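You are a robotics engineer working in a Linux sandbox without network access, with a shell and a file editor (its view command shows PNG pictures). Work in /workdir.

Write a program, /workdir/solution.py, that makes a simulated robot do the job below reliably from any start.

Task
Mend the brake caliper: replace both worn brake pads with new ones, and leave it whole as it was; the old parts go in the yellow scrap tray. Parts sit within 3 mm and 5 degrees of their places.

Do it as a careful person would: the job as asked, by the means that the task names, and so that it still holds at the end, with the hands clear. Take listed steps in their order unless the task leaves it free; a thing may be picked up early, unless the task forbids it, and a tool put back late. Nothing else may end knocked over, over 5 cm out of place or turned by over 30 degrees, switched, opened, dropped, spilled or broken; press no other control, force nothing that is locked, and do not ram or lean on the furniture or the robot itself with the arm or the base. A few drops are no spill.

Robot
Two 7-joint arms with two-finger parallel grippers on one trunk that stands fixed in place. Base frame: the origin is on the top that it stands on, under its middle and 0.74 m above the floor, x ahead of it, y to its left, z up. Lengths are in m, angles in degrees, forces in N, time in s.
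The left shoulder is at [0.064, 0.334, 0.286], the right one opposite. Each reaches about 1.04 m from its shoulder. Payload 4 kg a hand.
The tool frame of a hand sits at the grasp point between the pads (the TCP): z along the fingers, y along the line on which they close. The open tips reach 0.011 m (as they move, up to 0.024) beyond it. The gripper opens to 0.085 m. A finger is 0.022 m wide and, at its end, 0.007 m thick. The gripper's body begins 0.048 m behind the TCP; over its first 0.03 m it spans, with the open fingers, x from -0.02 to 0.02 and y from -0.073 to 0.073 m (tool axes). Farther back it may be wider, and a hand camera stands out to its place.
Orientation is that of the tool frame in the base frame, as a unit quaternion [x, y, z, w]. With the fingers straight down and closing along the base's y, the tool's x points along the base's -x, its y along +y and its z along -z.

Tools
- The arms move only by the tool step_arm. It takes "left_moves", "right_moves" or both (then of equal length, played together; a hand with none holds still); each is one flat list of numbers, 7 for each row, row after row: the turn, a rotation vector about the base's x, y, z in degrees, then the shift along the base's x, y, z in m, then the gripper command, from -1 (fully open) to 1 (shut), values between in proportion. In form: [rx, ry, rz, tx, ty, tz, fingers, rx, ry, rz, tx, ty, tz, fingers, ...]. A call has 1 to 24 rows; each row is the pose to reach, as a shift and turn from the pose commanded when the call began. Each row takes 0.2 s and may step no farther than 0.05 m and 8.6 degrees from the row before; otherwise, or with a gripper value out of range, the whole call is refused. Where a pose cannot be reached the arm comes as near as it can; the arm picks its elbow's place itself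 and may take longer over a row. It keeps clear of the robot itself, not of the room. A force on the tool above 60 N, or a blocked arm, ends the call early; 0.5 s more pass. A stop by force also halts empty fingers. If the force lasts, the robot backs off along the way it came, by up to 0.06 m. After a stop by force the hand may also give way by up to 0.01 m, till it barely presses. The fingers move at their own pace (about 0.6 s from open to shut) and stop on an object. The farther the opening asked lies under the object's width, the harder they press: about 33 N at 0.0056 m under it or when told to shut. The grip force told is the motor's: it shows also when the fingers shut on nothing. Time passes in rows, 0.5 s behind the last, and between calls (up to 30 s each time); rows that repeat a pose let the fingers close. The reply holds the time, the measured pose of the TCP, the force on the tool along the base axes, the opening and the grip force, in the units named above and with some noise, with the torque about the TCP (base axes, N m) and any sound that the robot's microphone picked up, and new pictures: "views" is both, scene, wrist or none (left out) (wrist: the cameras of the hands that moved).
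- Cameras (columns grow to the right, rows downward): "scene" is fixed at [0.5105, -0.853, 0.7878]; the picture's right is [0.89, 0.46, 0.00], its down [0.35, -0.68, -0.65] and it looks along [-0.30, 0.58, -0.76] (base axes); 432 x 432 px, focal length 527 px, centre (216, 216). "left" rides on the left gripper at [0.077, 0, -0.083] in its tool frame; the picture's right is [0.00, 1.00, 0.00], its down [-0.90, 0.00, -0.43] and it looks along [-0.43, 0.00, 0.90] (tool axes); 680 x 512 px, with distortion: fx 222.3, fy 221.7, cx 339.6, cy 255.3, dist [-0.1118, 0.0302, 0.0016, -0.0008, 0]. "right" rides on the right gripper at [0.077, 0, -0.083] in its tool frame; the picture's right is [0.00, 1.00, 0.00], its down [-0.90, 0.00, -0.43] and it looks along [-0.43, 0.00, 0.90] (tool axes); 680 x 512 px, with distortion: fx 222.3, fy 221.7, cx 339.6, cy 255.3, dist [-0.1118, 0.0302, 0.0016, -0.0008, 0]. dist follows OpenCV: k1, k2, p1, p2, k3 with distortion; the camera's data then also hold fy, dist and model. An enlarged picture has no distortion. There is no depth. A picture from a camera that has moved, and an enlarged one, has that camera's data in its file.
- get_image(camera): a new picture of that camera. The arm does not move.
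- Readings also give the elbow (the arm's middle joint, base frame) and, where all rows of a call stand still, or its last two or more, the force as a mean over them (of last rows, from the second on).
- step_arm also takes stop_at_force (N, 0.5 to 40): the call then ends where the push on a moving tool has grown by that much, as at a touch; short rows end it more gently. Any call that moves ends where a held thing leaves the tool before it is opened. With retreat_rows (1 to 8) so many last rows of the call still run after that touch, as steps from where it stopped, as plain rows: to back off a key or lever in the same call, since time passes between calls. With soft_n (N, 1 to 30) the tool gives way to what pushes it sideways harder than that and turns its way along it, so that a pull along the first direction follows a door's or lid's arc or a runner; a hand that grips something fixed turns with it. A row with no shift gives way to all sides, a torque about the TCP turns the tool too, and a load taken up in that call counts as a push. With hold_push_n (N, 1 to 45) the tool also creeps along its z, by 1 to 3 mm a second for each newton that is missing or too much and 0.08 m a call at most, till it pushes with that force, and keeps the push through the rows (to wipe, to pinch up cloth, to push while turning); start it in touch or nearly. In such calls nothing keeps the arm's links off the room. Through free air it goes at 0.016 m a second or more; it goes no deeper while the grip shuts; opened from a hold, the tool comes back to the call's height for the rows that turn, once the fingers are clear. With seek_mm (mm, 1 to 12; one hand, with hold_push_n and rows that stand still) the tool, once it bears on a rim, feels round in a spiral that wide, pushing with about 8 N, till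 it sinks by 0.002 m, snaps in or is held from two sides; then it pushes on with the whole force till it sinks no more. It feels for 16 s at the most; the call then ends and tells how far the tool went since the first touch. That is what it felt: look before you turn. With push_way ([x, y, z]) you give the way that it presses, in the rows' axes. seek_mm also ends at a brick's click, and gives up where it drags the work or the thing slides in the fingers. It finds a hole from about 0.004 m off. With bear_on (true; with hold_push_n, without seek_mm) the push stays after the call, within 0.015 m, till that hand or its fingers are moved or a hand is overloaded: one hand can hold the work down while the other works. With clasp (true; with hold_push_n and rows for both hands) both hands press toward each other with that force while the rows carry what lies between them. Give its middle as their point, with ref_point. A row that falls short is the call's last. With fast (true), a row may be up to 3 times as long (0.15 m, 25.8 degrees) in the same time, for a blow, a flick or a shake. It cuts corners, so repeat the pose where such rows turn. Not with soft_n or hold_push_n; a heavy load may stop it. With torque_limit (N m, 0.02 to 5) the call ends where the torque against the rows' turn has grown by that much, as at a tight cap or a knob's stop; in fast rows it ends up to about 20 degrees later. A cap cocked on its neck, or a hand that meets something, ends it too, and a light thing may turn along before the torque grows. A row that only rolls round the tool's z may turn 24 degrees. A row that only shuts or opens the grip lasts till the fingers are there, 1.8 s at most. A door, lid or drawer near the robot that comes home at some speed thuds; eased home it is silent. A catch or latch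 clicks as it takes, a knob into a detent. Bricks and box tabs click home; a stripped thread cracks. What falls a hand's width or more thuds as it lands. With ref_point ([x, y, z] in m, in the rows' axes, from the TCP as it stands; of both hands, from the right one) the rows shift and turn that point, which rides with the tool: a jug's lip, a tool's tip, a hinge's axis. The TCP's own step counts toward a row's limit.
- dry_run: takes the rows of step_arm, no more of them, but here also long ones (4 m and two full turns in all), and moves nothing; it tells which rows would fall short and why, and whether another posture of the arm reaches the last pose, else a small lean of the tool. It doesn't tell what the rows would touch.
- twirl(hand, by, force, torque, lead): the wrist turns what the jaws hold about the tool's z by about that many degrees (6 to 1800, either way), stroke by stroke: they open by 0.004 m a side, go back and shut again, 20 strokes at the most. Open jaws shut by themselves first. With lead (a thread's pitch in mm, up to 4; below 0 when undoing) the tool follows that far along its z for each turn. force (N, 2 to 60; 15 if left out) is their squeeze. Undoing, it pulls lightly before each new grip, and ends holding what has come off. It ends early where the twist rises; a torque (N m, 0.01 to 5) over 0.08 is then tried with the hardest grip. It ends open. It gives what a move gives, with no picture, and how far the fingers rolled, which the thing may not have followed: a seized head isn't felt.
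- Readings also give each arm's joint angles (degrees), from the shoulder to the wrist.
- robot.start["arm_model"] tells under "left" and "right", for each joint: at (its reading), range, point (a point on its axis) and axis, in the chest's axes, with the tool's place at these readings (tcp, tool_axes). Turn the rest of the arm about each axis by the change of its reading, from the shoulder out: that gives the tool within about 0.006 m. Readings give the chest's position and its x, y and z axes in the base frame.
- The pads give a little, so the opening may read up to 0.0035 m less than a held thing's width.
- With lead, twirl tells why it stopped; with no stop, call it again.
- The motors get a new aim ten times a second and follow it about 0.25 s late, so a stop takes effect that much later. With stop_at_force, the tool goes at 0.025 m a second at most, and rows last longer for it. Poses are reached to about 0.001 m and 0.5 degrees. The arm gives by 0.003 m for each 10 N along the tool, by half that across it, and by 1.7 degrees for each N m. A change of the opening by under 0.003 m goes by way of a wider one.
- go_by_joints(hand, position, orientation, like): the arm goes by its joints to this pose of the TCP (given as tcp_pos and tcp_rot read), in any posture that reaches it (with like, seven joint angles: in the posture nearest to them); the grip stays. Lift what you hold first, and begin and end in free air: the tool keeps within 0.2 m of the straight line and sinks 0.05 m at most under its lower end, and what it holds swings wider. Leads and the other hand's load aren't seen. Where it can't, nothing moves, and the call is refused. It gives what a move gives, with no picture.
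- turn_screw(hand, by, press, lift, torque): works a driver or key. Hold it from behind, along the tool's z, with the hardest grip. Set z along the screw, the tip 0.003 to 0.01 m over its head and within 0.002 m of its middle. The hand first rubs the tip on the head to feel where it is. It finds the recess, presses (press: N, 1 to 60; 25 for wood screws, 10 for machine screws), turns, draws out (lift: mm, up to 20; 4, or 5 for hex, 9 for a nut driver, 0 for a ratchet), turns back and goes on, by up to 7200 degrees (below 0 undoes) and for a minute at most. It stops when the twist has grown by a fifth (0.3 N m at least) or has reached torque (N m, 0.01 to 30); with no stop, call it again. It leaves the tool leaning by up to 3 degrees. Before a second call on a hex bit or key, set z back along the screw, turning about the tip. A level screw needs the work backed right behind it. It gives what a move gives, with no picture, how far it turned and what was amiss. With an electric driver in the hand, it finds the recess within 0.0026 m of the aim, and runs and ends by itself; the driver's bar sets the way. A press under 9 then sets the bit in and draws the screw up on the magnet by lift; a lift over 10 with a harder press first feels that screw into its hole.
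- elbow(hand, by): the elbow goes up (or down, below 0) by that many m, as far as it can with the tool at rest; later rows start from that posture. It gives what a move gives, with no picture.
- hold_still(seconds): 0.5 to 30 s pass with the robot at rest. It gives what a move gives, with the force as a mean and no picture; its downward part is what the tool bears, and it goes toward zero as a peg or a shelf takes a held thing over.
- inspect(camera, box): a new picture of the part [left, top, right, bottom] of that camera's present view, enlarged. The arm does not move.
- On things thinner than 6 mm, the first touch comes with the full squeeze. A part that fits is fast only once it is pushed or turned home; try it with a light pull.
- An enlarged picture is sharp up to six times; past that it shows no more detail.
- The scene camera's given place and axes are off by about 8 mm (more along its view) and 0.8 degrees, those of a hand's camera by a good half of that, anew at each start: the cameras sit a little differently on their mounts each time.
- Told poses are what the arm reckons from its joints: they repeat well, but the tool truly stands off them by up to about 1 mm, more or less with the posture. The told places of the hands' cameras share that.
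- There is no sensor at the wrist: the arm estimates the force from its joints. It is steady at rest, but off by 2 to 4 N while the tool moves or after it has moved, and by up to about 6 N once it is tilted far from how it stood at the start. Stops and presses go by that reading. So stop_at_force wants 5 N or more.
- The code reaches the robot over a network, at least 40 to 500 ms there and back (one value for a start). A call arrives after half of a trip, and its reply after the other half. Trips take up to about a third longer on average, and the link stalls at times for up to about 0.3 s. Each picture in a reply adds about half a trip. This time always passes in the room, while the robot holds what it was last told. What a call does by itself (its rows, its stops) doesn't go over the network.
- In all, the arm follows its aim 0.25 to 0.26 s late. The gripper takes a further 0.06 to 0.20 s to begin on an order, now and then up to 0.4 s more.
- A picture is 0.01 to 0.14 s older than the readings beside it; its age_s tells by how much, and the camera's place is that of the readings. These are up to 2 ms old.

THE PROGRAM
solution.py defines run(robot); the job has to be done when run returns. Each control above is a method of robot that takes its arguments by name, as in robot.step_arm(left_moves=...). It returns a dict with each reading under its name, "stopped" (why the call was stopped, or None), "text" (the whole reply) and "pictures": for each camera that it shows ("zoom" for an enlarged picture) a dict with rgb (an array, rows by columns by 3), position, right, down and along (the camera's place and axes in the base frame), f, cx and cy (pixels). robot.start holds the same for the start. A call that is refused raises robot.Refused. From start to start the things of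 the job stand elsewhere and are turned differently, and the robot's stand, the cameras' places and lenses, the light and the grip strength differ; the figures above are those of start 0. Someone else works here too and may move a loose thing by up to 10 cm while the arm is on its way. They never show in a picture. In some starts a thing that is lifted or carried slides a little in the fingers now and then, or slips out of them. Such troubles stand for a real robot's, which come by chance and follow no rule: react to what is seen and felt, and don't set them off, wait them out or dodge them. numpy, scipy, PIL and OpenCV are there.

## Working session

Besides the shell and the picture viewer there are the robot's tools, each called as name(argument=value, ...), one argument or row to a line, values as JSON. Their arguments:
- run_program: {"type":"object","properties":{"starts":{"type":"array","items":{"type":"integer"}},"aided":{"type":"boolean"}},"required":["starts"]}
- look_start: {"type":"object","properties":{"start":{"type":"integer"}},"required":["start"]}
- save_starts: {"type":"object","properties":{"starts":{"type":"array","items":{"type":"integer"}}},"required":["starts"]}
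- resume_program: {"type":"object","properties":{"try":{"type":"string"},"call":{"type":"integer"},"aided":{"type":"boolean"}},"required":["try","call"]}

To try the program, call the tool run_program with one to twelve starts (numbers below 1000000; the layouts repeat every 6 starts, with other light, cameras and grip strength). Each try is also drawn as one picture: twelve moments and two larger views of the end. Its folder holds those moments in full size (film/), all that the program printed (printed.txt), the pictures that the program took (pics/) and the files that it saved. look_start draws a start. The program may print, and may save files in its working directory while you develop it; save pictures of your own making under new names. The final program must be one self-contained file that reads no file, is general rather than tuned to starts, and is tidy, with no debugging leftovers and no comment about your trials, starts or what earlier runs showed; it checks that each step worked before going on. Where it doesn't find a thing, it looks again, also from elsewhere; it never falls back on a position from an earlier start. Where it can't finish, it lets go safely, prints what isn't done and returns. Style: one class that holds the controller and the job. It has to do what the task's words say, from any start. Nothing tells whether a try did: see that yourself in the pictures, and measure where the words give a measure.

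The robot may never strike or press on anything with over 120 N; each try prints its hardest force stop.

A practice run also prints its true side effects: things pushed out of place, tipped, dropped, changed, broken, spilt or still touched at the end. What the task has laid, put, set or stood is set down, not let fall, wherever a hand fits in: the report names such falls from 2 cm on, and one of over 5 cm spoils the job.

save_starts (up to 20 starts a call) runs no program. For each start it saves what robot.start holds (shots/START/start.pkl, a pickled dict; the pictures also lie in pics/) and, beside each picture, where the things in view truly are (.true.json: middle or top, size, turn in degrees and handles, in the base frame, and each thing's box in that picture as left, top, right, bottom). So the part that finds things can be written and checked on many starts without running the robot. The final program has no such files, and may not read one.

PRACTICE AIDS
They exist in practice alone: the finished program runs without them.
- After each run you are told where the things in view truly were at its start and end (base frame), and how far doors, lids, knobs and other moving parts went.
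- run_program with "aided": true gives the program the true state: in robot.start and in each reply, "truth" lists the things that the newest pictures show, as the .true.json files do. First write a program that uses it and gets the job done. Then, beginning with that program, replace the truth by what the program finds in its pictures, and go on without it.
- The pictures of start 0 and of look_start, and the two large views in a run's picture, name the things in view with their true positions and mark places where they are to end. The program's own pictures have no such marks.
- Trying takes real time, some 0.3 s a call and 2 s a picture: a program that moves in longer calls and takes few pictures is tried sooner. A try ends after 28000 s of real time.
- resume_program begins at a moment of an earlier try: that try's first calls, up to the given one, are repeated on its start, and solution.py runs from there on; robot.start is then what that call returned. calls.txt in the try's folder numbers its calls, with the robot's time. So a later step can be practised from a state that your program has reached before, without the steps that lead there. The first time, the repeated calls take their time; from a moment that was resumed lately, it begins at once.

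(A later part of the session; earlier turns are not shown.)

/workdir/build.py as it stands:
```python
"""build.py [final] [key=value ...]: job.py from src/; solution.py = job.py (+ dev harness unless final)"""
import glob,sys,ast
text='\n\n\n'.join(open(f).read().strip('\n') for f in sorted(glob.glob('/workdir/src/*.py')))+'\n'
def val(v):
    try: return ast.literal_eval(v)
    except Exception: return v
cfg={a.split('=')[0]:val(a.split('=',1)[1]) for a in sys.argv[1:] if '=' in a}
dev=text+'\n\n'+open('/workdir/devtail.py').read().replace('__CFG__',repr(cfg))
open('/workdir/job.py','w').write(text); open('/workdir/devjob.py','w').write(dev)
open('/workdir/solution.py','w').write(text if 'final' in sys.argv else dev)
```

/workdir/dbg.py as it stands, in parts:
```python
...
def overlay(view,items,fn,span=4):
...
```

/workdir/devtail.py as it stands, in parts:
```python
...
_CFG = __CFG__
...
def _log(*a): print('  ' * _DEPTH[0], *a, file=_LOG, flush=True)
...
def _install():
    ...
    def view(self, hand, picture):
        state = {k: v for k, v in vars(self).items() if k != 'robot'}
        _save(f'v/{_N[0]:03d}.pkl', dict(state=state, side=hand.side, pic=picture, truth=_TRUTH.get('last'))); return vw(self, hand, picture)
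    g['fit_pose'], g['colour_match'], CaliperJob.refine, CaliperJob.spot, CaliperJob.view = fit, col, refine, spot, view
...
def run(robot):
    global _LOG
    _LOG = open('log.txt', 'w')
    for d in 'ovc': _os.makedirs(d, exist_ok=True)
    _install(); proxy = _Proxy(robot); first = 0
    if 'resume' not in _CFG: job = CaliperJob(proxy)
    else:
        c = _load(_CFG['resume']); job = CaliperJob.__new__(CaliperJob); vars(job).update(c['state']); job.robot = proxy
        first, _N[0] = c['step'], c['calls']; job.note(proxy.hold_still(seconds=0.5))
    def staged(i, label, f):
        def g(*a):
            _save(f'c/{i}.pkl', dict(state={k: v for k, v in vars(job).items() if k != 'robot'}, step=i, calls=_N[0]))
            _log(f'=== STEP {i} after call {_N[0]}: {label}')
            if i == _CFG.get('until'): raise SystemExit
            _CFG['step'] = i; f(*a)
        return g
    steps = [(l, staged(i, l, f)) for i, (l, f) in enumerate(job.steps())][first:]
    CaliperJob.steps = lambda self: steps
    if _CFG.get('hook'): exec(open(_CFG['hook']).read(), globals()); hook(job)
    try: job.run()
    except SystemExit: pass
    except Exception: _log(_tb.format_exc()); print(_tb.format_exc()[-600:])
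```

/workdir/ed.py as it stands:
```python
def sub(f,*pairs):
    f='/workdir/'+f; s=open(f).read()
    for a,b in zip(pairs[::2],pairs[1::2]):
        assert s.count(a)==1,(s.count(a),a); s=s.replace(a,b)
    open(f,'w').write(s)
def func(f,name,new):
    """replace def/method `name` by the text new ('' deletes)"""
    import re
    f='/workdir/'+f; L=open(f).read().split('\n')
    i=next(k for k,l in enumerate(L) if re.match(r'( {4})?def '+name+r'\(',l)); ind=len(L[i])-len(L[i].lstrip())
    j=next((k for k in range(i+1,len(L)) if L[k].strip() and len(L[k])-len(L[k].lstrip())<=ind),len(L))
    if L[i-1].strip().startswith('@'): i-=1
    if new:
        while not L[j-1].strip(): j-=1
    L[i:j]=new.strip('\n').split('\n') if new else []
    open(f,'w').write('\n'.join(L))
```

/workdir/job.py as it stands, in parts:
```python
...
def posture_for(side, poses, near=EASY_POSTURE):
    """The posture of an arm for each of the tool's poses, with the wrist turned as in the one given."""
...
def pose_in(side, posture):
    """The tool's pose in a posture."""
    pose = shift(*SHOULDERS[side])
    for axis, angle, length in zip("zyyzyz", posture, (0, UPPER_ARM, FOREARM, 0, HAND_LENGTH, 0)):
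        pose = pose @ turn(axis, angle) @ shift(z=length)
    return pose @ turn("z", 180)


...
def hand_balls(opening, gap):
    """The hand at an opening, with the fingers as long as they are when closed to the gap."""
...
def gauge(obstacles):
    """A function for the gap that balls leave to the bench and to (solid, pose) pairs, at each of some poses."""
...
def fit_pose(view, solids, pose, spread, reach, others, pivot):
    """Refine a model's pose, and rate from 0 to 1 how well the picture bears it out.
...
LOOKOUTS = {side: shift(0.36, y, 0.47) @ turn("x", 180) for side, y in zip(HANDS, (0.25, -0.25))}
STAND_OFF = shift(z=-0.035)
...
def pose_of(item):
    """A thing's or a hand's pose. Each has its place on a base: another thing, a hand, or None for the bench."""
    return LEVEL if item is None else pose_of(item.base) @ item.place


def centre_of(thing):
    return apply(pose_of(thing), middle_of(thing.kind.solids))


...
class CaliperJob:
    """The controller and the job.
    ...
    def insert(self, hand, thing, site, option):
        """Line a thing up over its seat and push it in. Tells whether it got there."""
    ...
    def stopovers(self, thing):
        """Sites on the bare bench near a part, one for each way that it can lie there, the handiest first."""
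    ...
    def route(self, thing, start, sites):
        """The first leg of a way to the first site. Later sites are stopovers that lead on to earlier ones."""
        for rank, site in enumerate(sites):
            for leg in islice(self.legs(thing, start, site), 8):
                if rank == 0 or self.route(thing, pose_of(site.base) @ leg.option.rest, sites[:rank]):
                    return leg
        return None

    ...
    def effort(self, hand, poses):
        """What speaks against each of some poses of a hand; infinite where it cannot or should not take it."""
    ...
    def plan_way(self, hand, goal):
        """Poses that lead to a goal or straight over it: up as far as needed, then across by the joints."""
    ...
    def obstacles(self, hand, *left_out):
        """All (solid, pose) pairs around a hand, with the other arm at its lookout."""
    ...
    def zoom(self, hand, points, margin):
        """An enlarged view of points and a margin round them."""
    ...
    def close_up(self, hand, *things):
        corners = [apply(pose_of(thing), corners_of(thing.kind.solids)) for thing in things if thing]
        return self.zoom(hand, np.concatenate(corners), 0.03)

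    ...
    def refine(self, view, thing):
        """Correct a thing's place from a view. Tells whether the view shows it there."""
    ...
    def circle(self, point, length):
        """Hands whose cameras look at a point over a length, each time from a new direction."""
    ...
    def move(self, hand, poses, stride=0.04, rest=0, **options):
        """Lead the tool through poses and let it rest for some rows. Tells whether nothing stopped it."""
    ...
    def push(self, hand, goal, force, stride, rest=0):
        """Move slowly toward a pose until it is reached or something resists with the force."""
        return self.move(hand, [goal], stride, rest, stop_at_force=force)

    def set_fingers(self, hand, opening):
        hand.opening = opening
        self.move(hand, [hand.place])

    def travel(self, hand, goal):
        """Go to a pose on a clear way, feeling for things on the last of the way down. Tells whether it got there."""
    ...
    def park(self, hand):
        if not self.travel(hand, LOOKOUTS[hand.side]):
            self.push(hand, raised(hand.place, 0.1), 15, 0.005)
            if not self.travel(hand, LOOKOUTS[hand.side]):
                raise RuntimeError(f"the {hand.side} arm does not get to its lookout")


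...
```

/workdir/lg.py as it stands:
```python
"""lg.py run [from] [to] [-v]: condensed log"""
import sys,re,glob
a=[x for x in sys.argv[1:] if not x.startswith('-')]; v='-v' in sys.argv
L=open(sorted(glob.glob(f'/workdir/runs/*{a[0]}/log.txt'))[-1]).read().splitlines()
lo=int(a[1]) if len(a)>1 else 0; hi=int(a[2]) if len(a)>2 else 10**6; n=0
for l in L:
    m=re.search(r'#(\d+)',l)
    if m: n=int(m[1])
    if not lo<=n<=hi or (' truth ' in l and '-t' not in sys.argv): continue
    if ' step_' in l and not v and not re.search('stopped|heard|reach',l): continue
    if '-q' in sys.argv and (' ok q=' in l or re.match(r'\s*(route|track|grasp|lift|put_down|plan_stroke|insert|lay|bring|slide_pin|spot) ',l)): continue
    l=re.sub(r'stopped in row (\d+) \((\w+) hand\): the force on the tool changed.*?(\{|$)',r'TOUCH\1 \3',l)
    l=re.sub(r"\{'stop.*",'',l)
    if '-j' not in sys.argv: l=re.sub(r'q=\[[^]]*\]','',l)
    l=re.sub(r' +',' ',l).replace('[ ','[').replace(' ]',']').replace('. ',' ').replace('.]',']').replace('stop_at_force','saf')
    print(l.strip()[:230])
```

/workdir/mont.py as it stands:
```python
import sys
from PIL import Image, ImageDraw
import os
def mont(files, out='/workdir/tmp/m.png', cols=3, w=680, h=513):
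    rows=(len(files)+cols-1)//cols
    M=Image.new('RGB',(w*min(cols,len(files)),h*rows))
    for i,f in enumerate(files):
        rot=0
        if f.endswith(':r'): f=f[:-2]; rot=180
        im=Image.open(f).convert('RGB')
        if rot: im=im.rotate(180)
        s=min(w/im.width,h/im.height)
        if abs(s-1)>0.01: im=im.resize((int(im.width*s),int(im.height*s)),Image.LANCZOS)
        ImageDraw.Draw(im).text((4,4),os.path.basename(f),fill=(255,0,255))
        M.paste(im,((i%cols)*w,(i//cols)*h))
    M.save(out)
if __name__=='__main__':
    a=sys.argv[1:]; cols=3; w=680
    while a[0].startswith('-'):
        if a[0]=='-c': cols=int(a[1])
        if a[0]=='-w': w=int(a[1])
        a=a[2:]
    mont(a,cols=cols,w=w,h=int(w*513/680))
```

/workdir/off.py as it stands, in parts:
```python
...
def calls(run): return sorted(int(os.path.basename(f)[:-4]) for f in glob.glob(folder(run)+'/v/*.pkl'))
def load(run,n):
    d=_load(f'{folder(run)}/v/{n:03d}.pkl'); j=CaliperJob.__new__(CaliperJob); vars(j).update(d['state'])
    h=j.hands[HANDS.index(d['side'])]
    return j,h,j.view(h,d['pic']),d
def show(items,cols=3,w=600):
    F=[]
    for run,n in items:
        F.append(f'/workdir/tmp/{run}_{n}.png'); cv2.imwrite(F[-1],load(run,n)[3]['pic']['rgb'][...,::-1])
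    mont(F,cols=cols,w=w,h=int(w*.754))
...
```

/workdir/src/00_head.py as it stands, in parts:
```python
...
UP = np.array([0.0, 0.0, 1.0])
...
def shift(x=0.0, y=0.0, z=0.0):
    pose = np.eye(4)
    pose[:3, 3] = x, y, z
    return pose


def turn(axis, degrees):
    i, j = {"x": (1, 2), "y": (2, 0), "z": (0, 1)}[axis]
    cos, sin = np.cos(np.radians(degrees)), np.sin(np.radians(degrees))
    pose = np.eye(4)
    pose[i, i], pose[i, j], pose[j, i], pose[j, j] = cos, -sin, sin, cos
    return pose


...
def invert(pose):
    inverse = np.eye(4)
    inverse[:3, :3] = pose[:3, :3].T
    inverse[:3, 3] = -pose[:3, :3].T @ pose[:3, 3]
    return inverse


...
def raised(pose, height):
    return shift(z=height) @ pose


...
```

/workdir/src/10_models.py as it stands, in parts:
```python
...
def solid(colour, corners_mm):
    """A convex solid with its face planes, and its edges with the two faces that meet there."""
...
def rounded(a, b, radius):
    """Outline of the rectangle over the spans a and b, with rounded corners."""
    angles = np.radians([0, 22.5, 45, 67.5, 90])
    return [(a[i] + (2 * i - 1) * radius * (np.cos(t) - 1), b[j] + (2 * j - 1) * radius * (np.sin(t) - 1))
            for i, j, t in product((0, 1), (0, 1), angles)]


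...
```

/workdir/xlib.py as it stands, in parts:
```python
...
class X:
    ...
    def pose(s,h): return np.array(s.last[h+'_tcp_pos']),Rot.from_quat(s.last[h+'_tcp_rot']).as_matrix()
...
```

View /workdir/tmp/m.png

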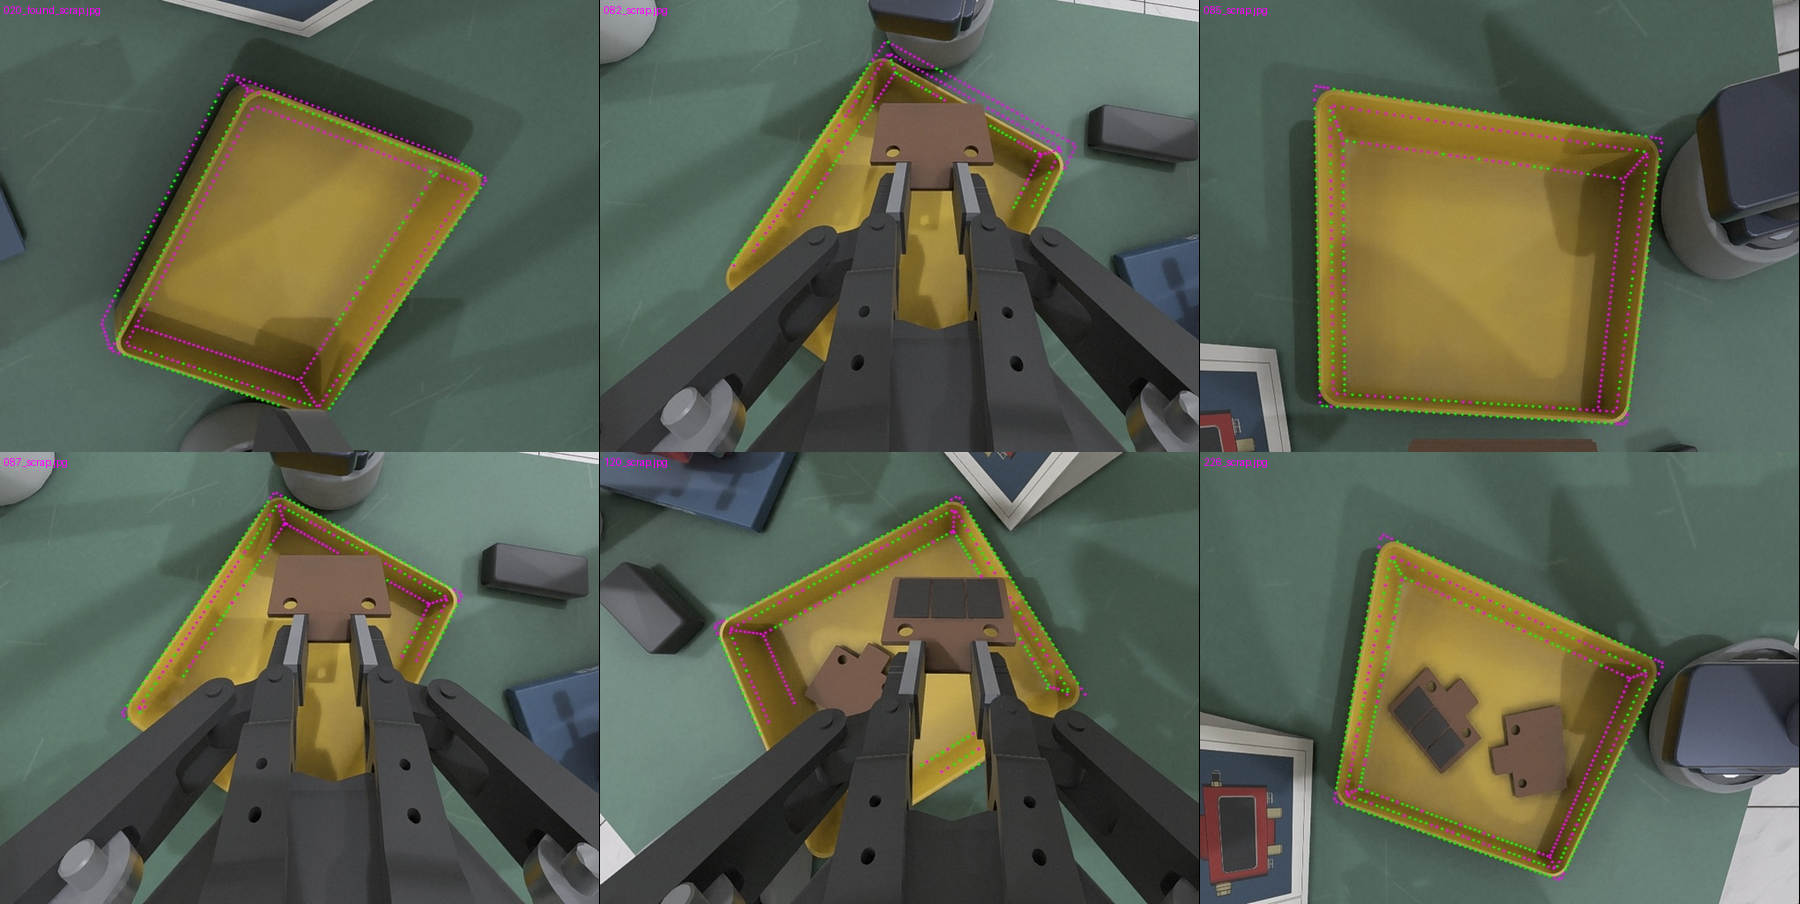

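```bash
cd /workdir && cat > tmp/a.py <<'E'
from off import *
from multiprocessing import Pool
def tray(a=85,b=100,r=11,t=4,taper=4,h=40,fl=4):
    rings=[[(x,y,z) for x,y in np.array(rounded((i-a,a-i),(i-b,b-i),max(r-i,1)))] for z,i in ((0,taper),(0,taper+t),(h,0),(h,t))]
    rings=np.array(rings); order=np.argsort(np.arctan2(rings[2,:,1],rings[2,:,0])); order=[o for k,o in enumerate(order) if k%5 in (0,2,4)]
    rings=rings[:,order]
    return [solid('yellow',[(x,y,z) for x,y,_ in rings[0] for z in (0,fl)])]+[solid('yellow',rings[:,[k-1,k]].reshape(-1,3)) for k in range(len(order))]
V=[]
for run,n in [('015_start8',20),('015_start8',82),('015_start8',85),('015_start8',87),('015_start8',120),('015_start8',226),('015_start7',20),('015_start10',20),('015_start105',20),('015_start102',20),('015_start11',20)]:
    j,h,v,d=load(run,n); tr=[t for t in d['truth'] if t['name']=='yellow scrap tray' and 'centre' in t]
    tr=[t for t in d['truth'] if 'tray' in t['name']]
    t=tr[0]; c=t.get('centre') or t.get('top'); P=shift(c[0],c[1],0)@turn('z',t['yaw'])
    V.append((v,P,j.obstacles(h,j.tray)))
print(tr)
def ev(a):
    p,i=a; v,P,o=V[i]; S=tray(**p)
    r=fit_pose(v,S,P,(0.005,0.005,0.002,.15,.15,2),0.008,o,shift(z=.04)); return r.quality,six(invert(P)@r.pose)
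p=dict(a=85,b=100,r=11,t=4,taper=4,h=40,fl=4)
with Pool(8) as pool:
  for k,vals in (('taper',(0,2,4,6,8,10)),('t',(2,3,4,5,6)),('r',(8,11,14)),('fl',(2,3,4,6)),('taper',(3,4,5,6,7,8)),('h',(38,39,40,41))):
    R=[np.mean([x[0] for x in pool.map(ev,[({**p,k:x},i) for i in range(len(V))])]) for x in vals]; p[k]=vals[int(np.argmax(R))]; print(k,vals,[round(float(x),2) for x in R])
  print(p)
  for x in pool.map(ev,[(p,i) for i in range(len(V))]): print(round(x[0],2),x[1])
F=[]
for i in (0,2,4,7):
    v,P,o=V[i]; S=tray(**p); r=fit_pose(v,S,P,(0.005,0.005,0.002,.15,.15,2),0.008,o,shift(z=.04)); F.append(f'tmp/o{i}.jpg'); overlay(v,[(S,r.pose,o)],F[-1])
mont(F,cols=2,w=680,h=512)
E
time python3 - < tmp/a.py; nproc
```

```text
[{'name': 'yellow scrap tray', 'top': [0.195, -0.015, 0.004], 'size': [0.154, 0.184], 'yaw': -88.0}]
taper (0, 2, 4, 6, 8, 10) [0.74, 0.78, 0.79, 0.86, 0.79, 0.85]
t (2, 3, 4, 5, 6) [0.96, 0.95, 0.86, 0.89, 0.9]
r (8, 11, 14) [0.92, 0.96, 0.9]
fl (2, 3, 4, 6) [0.96, 0.96, 0.96, 0.96]
taper (3, 4, 5, 6, 7, 8) [0.88, 0.83, 0.92, 0.96, 0.94, 0.89]
h (38, 39, 40, 41) [0.92, 0.96, 0.96, 0.96]
{'a': 85, 'b': 100, 'r': 11, 't': 2, 'taper': 6, 'h': 40, 'fl': 6}
0.93 [ 0.2 -6.4  1.8 -0.3  0.1  0.4]
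0.98 [-0.9  1.5 -1.1  0.1  0.   0.1]
0.98 [-4.  -0.1 -2.5 -0.   0.2  0.2]
0.99 [-1.4  2.2 -1.2  0.1  0.   0.2]
0.96 [ 0.7 -0.1 -0.9 -0.1 -0.   0.4]
0.98 [-4.1 -0.3 -1.4 -0.   0.1  0.2]
0.96 [ 2.6 -2.8  1.8 -0.1 -0.  -0.4]
0.98 [0.2 2.9 0.2 0.  0.  0.3]
0.94 [ 2.4  0.7 -0.4  0.   0.1 -0. ]
0.97 [-2.   1.7 -0.5  0.1 -0.  -0.3]
0.91 [ 0.6 -0.1  0.1  0.  -0.  -0.1]
2
real	1m57.431s
user	3m49.119s
sys	0m0.715s
```

View /workdir/tmp/m.png

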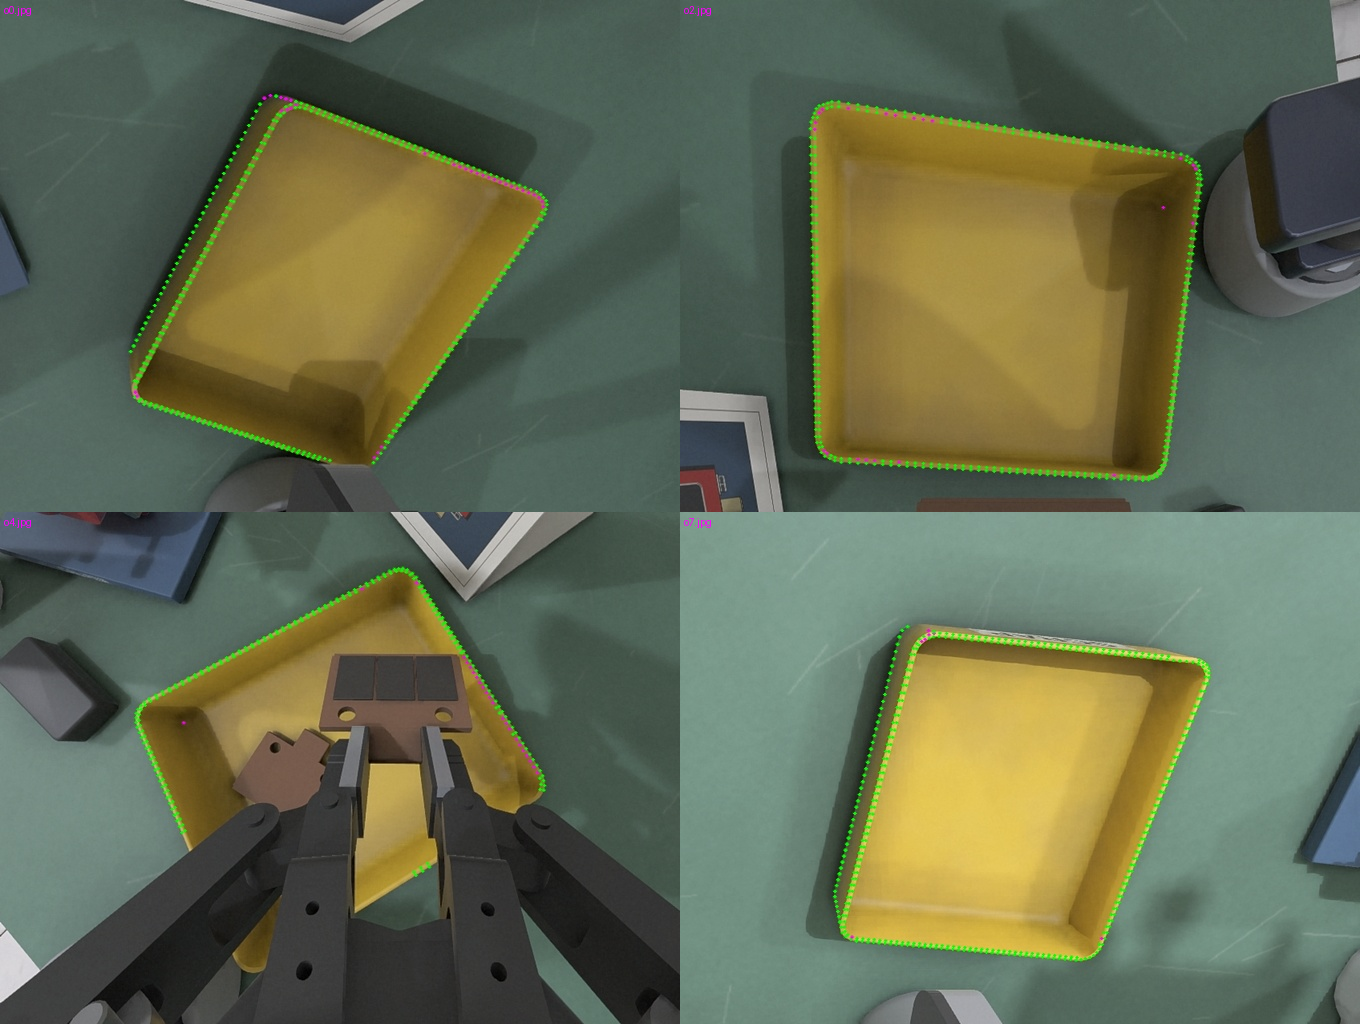

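```bash
cd /workdir
python3 - <<'E'
import sys; sys.path.insert(0,'/workdir')
from ed import *
func('src/10_models.py','rounded','''
def rounded(a, b, radius, points=5):
    """Outline of the rectangle over the spans a and b, with so many points on each rounded corner."""
    return [(a[i] + (2 * i - 1) * radius * (np.cos(t) - 1), b[j] + (2 * j - 1) * radius * (np.sin(t) - 1))
            for i, j, t in product((0, 1), (0, 1), np.linspace(0, np.pi / 2, points))]
''')
func('src/10_models.py','tray_model','''
def tray_model():
    """A floor, and a wall that flares toward the rim."""
    rings = np.array([[(x, y, z) for x, y in rounded((inset - 85, 85 - inset), (inset - 100, 100 - inset), 11 - inset, 3)]
                      for z, inset in ((0, 6), (4, 8.4), (40, 0), (40, 2.7))])
    order = np.argsort(np.arctan2(rings[0, :, 1], rings[0, :, 0]))
    pieces = [rings[:2], *(rings[:, pair] for pair in np.column_stack([order, np.roll(order, 1)]))]
    return [solid("yellow", piece.reshape(-1, 3)) for piece in pieces]
''')
E
python3 build.py; python3 - <<'E'
import sys; sys.path.insert(0,'/workdir')
from off import *
print(calls('015_start102'), calls('015_start103')[:30])
c=calls('015_start102'); show([('015_start102',n) for n in c[-6:]])
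E
```

```text
[7, 9, 12, 14, 15, 16, 17, 18, 19, 20, 21, 22, 25, 27, 31, 37, 38, 39, 44, 46, 53, 54, 55, 58, 60, 65, 68, 76] [7, 9, 12, 14, 15, 16, 17, 18, 19, 20, 21, 22, 25, 27, 31, 38, 39, 40, 44, 46, 50, 52, 59, 65, 69, 70, 71, 75, 77, 81]
```

View /workdir/tmp/m.png

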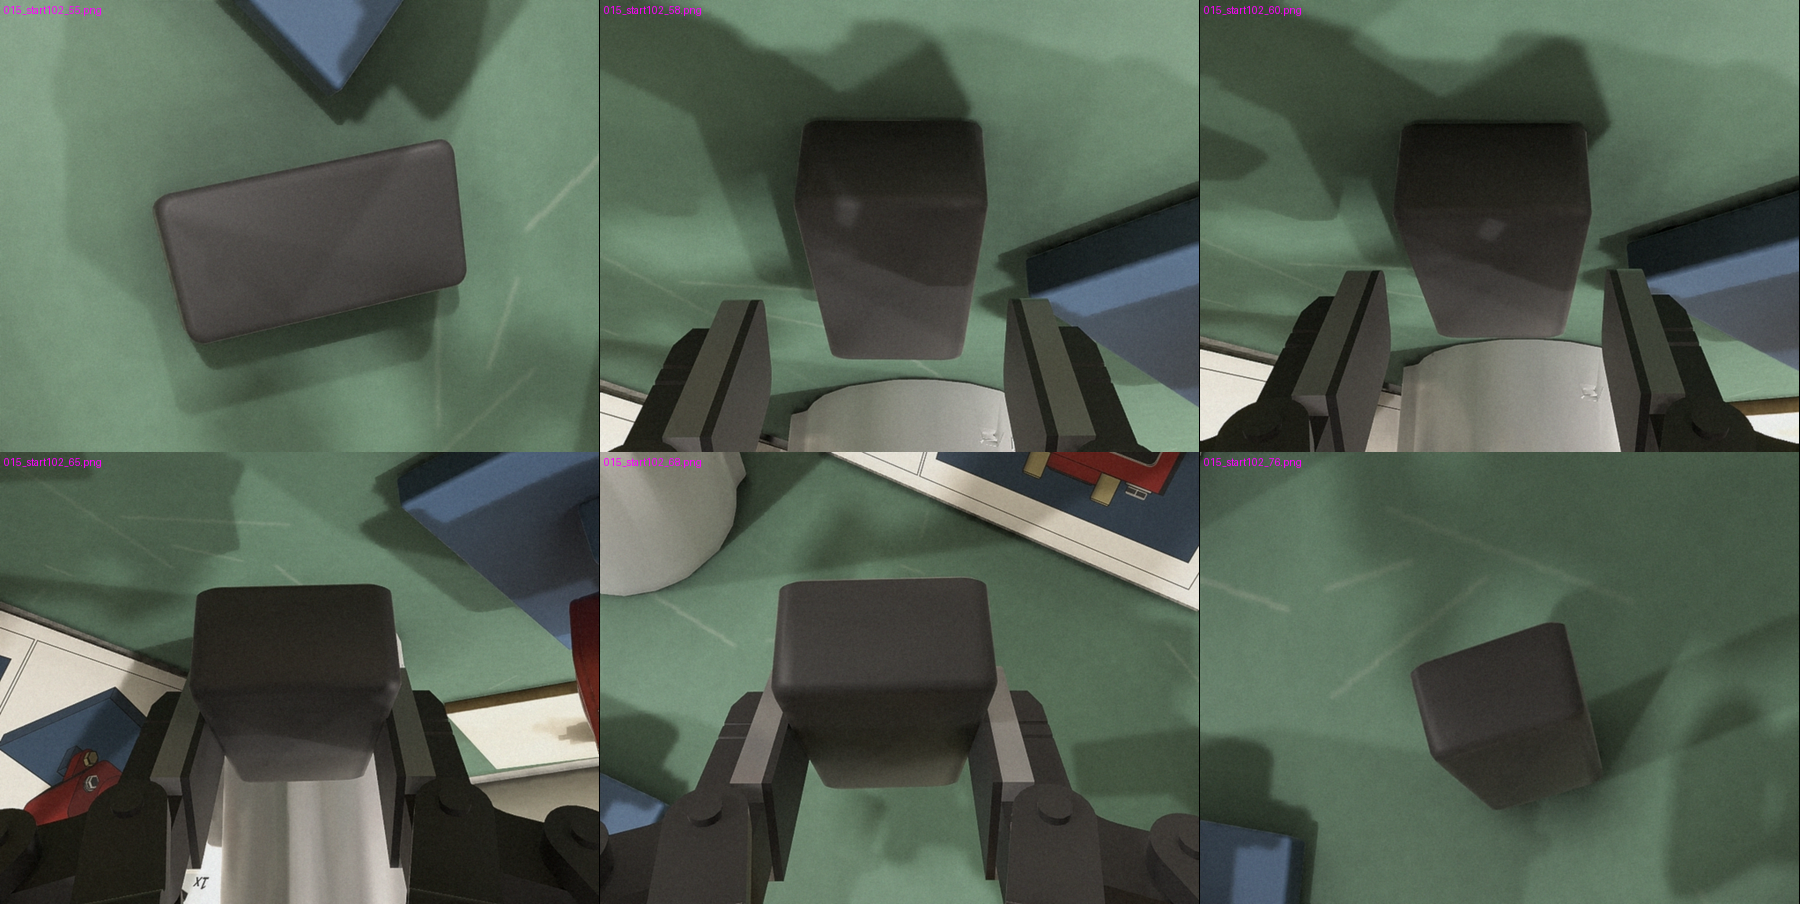

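```bash
cd /workdir && python3 - <<'E'
import sys; sys.path.insert(0,'/workdir')
from ed import *
sub('devtail.py',"first, _N[0] = c['step'], c['calls'];","first, _N[0] = c.get('step', _CFG.get('first')), c.get('calls') or int(_CFG['resume'][-7:-4]);",
 "dict(state=state, side=hand.side, pic=picture,","dict(state=state, step=_CFG.get('step'), side=hand.side, pic=picture,")
E
cat > tmp/hook_look.py <<'E'
def hook(job):
    c = job.cover
    for hand in islice(job.circle(centre_of(c), 0.2), 9):
        job.close_up(hand, c); _log('view', _N[0], hand.side, hand.place[:3, 2] * 100)
    CaliperJob.steps = lambda self: []
E
python3 build.py resume=/workdir/runs/015_start102/v/076.pkl first=1 hook=/workdir/tmp/hook_look.py; sed -n 74,80p runs/015_start102/calls.txt
```

```text
74 148.9 s step_arm
75 150.2 s hold_still
76 150.4 s inspect
77 169.2 s step_arm
```

resume_program(
  try="015_start102",
  call=76,
  aided=true,
)

```text
start 102: the program ran to its end; ended at 202 s after 28 calls; force stops 0; side effects: none; picture: runs/016_start102/film.png
truly, at the start (base frame, m): brake caliper middle [0.228, -0.302, 0.056], turned 95.0 degrees; new brake pad middle [0.249, -0.607, 0.039], turned 80.0 degrees; new brake pad middle [0.16, -0.592, 0.039], turned 80.0 degrees; pad pin middle [0.241, -0.322, 0.098], turned 95.0 degrees; pad pin middle [0.237, -0.28, 0.098], turned 95.0 degrees; dust cover middle [0.228, -0.302, 0.116], turned 95.0 degrees; yellow scrap tray top [0.233, -0.022, 0.004], turned 57.0 degrees; brake pad board middle [0.197, -0.598, 0.016], turned 80.0 degrees; yellow scrap tray middle [0.233, -0.022, 0.02], turned 57.0 degrees
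truly, at the end (base frame, m): brake caliper middle [0.228, -0.302, 0.056], turned 95.0 degrees; new brake pad middle [0.249, -0.607, 0.039], turned 80.0 degrees; new brake pad middle [0.16, -0.592, 0.039], turned 80.0 degrees; pad pin middle [0.241, -0.322, 0.098], turned 95.0 degrees; pad pin middle [0.237, -0.28, 0.098], turned 95.0 degrees; dust cover middle [0.12, -0.161, 0.04], turned 30.0 degrees; worn brake pad middle [0.219, -0.303, 0.09], turned 95.0 degrees; worn brake pad middle [0.237, -0.301, 0.09], turned -85.0 degrees; yellow scrap tray top [0.233, -0.022, 0.004], turned 57.0 degrees
```

```bash
cd /workdir && python3 - <<'E'
import sys; sys.path.insert(0,'/workdir')
from off import *
c=calls('016_start102'); show([('016_start102',n) for n in c],w=500)
E
```

```text
(no output)
```

View /workdir/tmp/m.png

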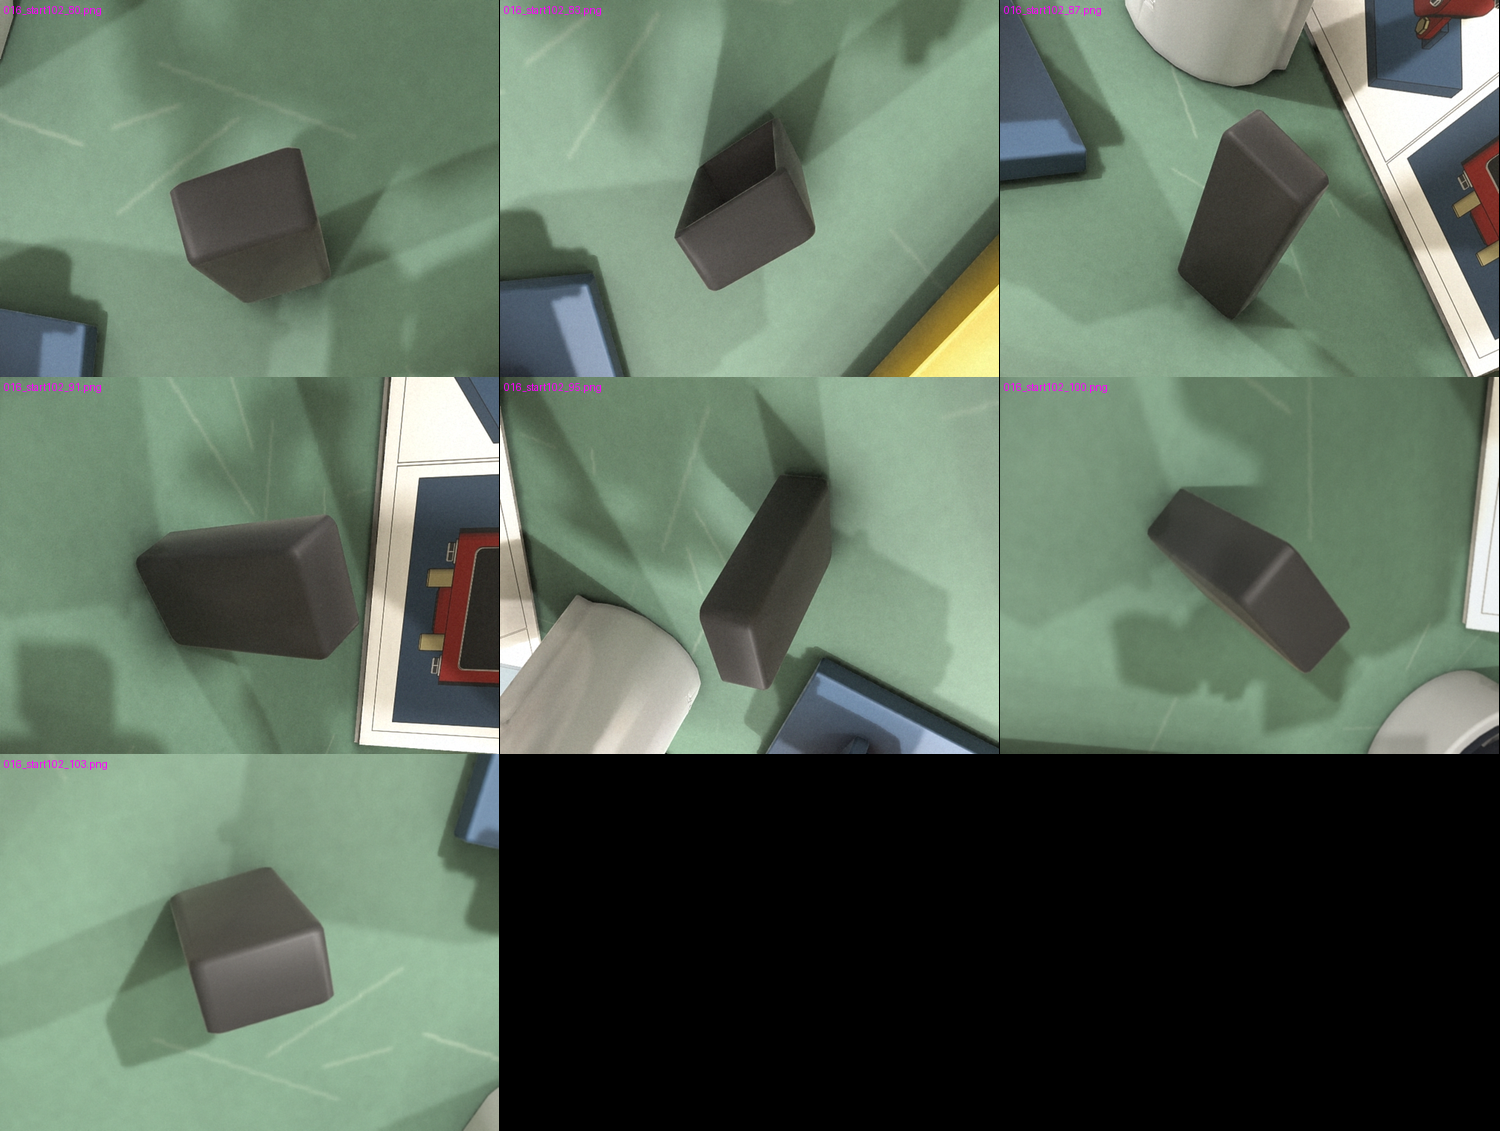

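```bash
cd /workdir && python3 lg.py 015_start102 76 84 -v -j 2>/dev/null | head -30; cat > tmp/a.py <<'E'
from off import *
j,h,v,d=load('015_start102',76)
c=j.cover; print(six(c.place)); j.refine(v,c)
leg=j.route(c,pose_of(c),j.stopovers(c)); hand=leg.hand
goal=pose_of(c)@leg.grip.pose@STAND_OFF
print(six(goal),posture_for(hand.side,goal),hand.posture,six(hand.place))
w=j.plan_way(hand,goal); print(w and [six(p)[:3] for p in w])
E
python3 - < tmp/a.py
```

```text
#76 refine cover ok q=0.85 cm=0.98 q0=0.85 d=[3.1 0.7 1.2 0.4 0.4 -0.7] place=[127.9 -156.2 36.4 111.2 30.1 -110.7]
bring cover
route cover
-> left w=36 cost=1.0 z=[56 33 -76] to bench [120 -160 0] up [0 0 100] z [-38 -66 -64] cpu 0
grasp left cover
!! InterruptedError the arm does not get to the cover
bring cover
route cover
-> left w=36 cost=0.4 z=[62 36 -70] to bench [120 -160 0] up [0 0 100] z [-71 0 -71] cpu 0
grasp left cover
!! InterruptedError the arm does not get to the cover
bring cover
route cover
-> left w=36 cost=1.0 z=[56 33 -76] to bench [120 -160 0] up [0 0 100] z [-38 -66 -64] cpu 0
grasp left cover
!! InterruptedError the arm does not get to the cover
bring cover
route cover
-> left w=36 cost=1.2 z=[71 41 -57] to bench [120 -160 0] up [0 0 100] z [-57 0 -82] cpu 0
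grasp left cover
!! InterruptedError the arm does not get to the cover
bring cover
route cover
-> left w=36 cost=0.4 z=[75 43 -49] to bench [120 -160 0] up [0 0 100] z [-43 -25 -87] cpu 0
grasp left cover
!! InterruptedError the arm does not get to the cover
bring cover
route cover
-> left w=36 cost=1.9 z=[62 36 -70] to bench [120 -160 0] up [0 0 100] z [-71 0 -71] cpu 0
grasp left cover
[ 128.7 -155.    39.5  110.4   29.6 -110.4]
[  86.1 -180.5   81.3 -154.3  -40.4  -56.6] [-103.5   60.9   62.7   27.9   87.3 -142. ] [-58.4  27.   99.1 -17.3  51.3 115. ] [ 222.  -112.7  177.    21.6 -166.    13.2]
None
```

```bash
cd /workdir && cat > tmp/hook_look.py <<'E'
def hook(job):
    c = job.cover; h = job.hands[0]; z = pose_of(c)[:3, 2] * [1, 1, 0]; m = centre_of(c) * [1, 1, 0]
    job.set_fingers(h, 0.0)
    for yaw in (0, 30, -30, 60, -60, 90, -90):
        g = shift(*(m + 0.045 * z + 0.088 * UP)) @ turn('z', yaw) @ turn('x', 180)
        if np.isfinite(job.effort(h, g)) and job.travel(h, g): break
    job.push(h, shift(*(-0.045 * z)) @ g, 10, 0.004); job.move(h, [raised(h.place, 0.08)]); job.set_fingers(h, 0.08)
    c.place = shift(*(m - 0.05 * z))
    for hand in islice(job.circle(centre_of(c), 0.245), 7):
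        job.zoom(hand, centre_of(c)[None], 0.075)
    for hand in job.hands:
        job.park(hand); job.zoom(hand, centre_of(c)[None], 0.075)
    CaliperJob.steps = lambda self: []
E
python3 build.py resume=/workdir/runs/015_start102/v/076.pkl first=1 hook=/workdir/tmp/hook_look.py
```

```text
(no output)
```

resume_program(
  try="015_start102",
  call=76,
  aided=true,
)

```text
start 102: the program crashed; ended at 190 s after 20 calls; force stops 0; side effects: none; picture: runs/017_start102/film.png
truly, at the start (base frame, m): brake caliper middle [0.228, -0.302, 0.056], turned 95.0 degrees; new brake pad middle [0.249, -0.607, 0.039], turned 80.0 degrees; new brake pad middle [0.16, -0.592, 0.039], turned 80.0 degrees; pad pin middle [0.241, -0.322, 0.098], turned 95.0 degrees; pad pin middle [0.237, -0.28, 0.098], turned 95.0 degrees; dust cover middle [0.228, -0.302, 0.116], turned 95.0 degrees; yellow scrap tray top [0.233, -0.022, 0.004], turned 57.0 degrees; brake pad board middle [0.197, -0.598, 0.016], turned 80.0 degrees; yellow scrap tray middle [0.233, -0.022, 0.02], turned 57.0 degrees
truly, at the end (base frame, m): brake caliper middle [0.228, -0.302, 0.056], turned 95.0 degrees; new brake pad middle [0.249, -0.607, 0.039], turned 80.0 degrees; new brake pad middle [0.16, -0.592, 0.039], turned 80.0 degrees; pad pin middle [0.241, -0.322, 0.098], turned 95.0 degrees; pad pin middle [0.237, -0.28, 0.098], turned 95.0 degrees; dust cover middle [0.161, -0.137, 0.01], turned 30.0 degrees; worn brake pad middle [0.219, -0.303, 0.09], turned 95.0 degrees; worn brake pad middle [0.237, -0.301, 0.09], turned -85.0 degrees; yellow scrap tray top [0.233, -0.022, 0.004], turned 57.0 degrees; yellow scrap tray middle [0.233, -0.022, 0.02],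 turned 57.0 degrees; brake caliper leaflet middle [-0.111, -0.285, 0.133], turned 90.0 degrees
Traceback (most recent call last):
  File "solution.py", line 1570, in run
    if _CFG.get('hook'): exec(open(_CFG['hook']).read(), globals()); hook(job)
                                                                     ~~~~^^^^^
  File "<string>", line 9, in hook
  File "solution.py", line 1322, in circle
    self.activate(self.hands[h])
    ~~~~~~~~~~~~~^^^^^^^^^^^^^^^
  File "solution.py", line 1443, in activate
    self.park(self.active)
    ~~~~~~~~~^^^^^^^^^^^^^
  File "solution.py", line 1450, in park
    raise RuntimeError(f"the {hand.side} arm does not get to its lookout")
RuntimeError: the left arm does not get to its lookout
```

```bash
cd /workdir && python3 - <<'E'
import sys; sys.path.insert(0,'/workdir')
from off import *
c=calls('017_start102'); show([('017_start102',n) for n in c],w=450)
E
```

```text
(no output)
```

View /workdir/tmp/m.png

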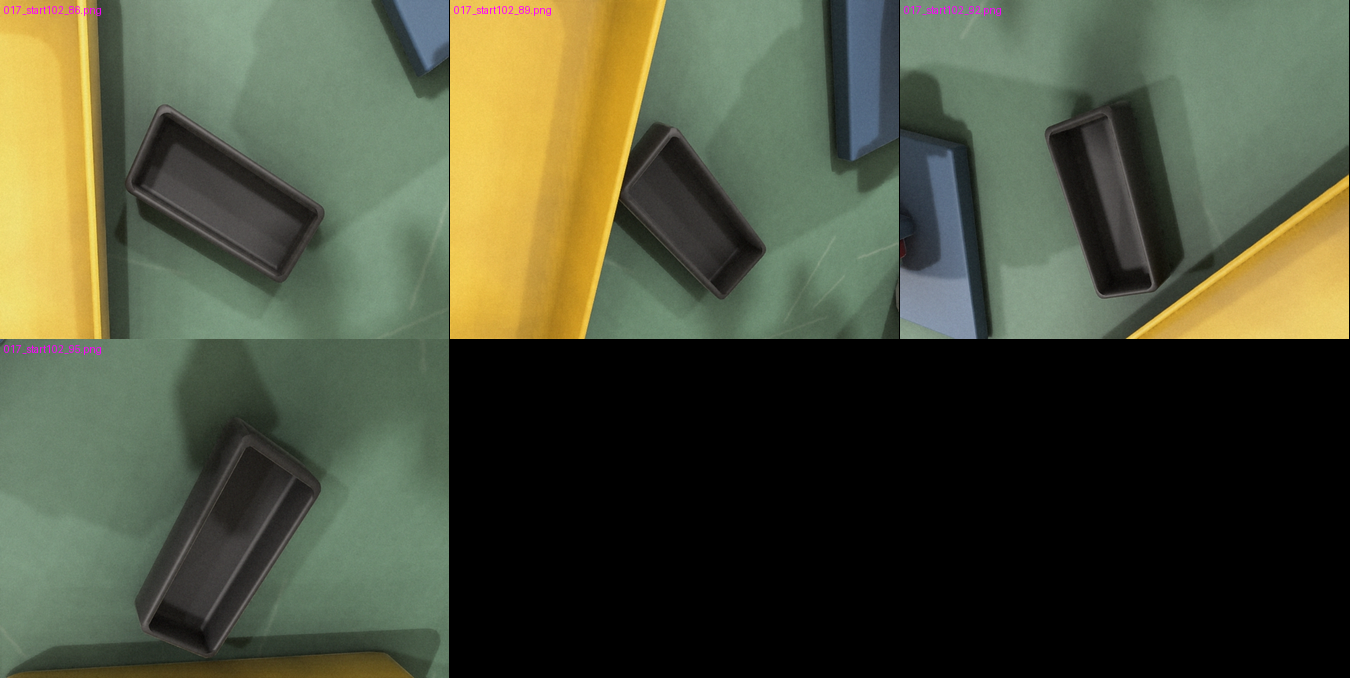

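```bash
cd /workdir && python3 lg.py 017_start102 92 99 -v -j 2>/dev/null | head -30; cat > tmp/a.py <<'E'
from off import *
j,h,v,d=load('017_start102',95)
goal=LOOKOUTS['left']; gap=0.08; balls=hand_balls(gap,gap); O=j.obstacles(h)
final=posture_for('left',goal); print(h.posture,final)
for rise in (0,.04,.1):
    ends=np.array([posture_for(h.side,raised(h.place,rise),h.posture),final])
    swing=[pose_in(h.side,p) for p in np.linspace(*ends,12)]
    G=np.array([gauge([o])(balls,swing) for o in O[:8]]); print(rise,G.min(0)*1e3,G.argmin(0))
E
python3 - < tmp/a.py
```

```text
#93 step_10 l t=184.5 p=[202.3 -157.9 184.3] F=[1.5 -0.5 0.3] gap=80.1 q=[83 57 16 46 -4 107 50] {'head pan, tilt': [-38.9, 68.8]}
#94 hold_0 r t=185.7 p=[359.8 -250.4 470.8] F=[-0.6 -1.0 0.7] gap=29.9 q=[18 1 4 76 0 104 -15] seconds=0.5 {'head pan, tilt': [-38.9, 68.8]}
#96 step_21 l t=190.0 p=[202.4 -158.8 251.9] F=[-0.2 0.4 -2.5] gap=80.1 q=[81 55 13 37 -2 118 49] saf=15 {'left hand out of reach, approached as far as the arm can': 'row 15 (row 15: joint 6 at its end (1 is at the shoulder); shor
[-83.   56.8  45.8  -4.2 107.3  49.5] [-14.9   0.6  76.    0.  103.4 -14.9]
0 [ 17.5 -44.3 -96.  -83.5 -27.   34.4  95.2 154.1 209.4 250.8 222.1 198. ] [5 7 7 7 7 7 7 7 7 0 0 0]
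0.04 [ 17.5 -44.1 -94.4 -79.9 -23.9  37.2  97.7 156.  210.7 248.2 220.7 198. ] [5 7 7 7 7 7 7 7 7 0 0 0]
0.1 [ 17.5 -44.  -93.1 -77.  -21.5  39.5  99.7 157.5 210.5 246.  219.6 198. ] [5 7 7 7 7 7 7 7 6 0 0 0]
```

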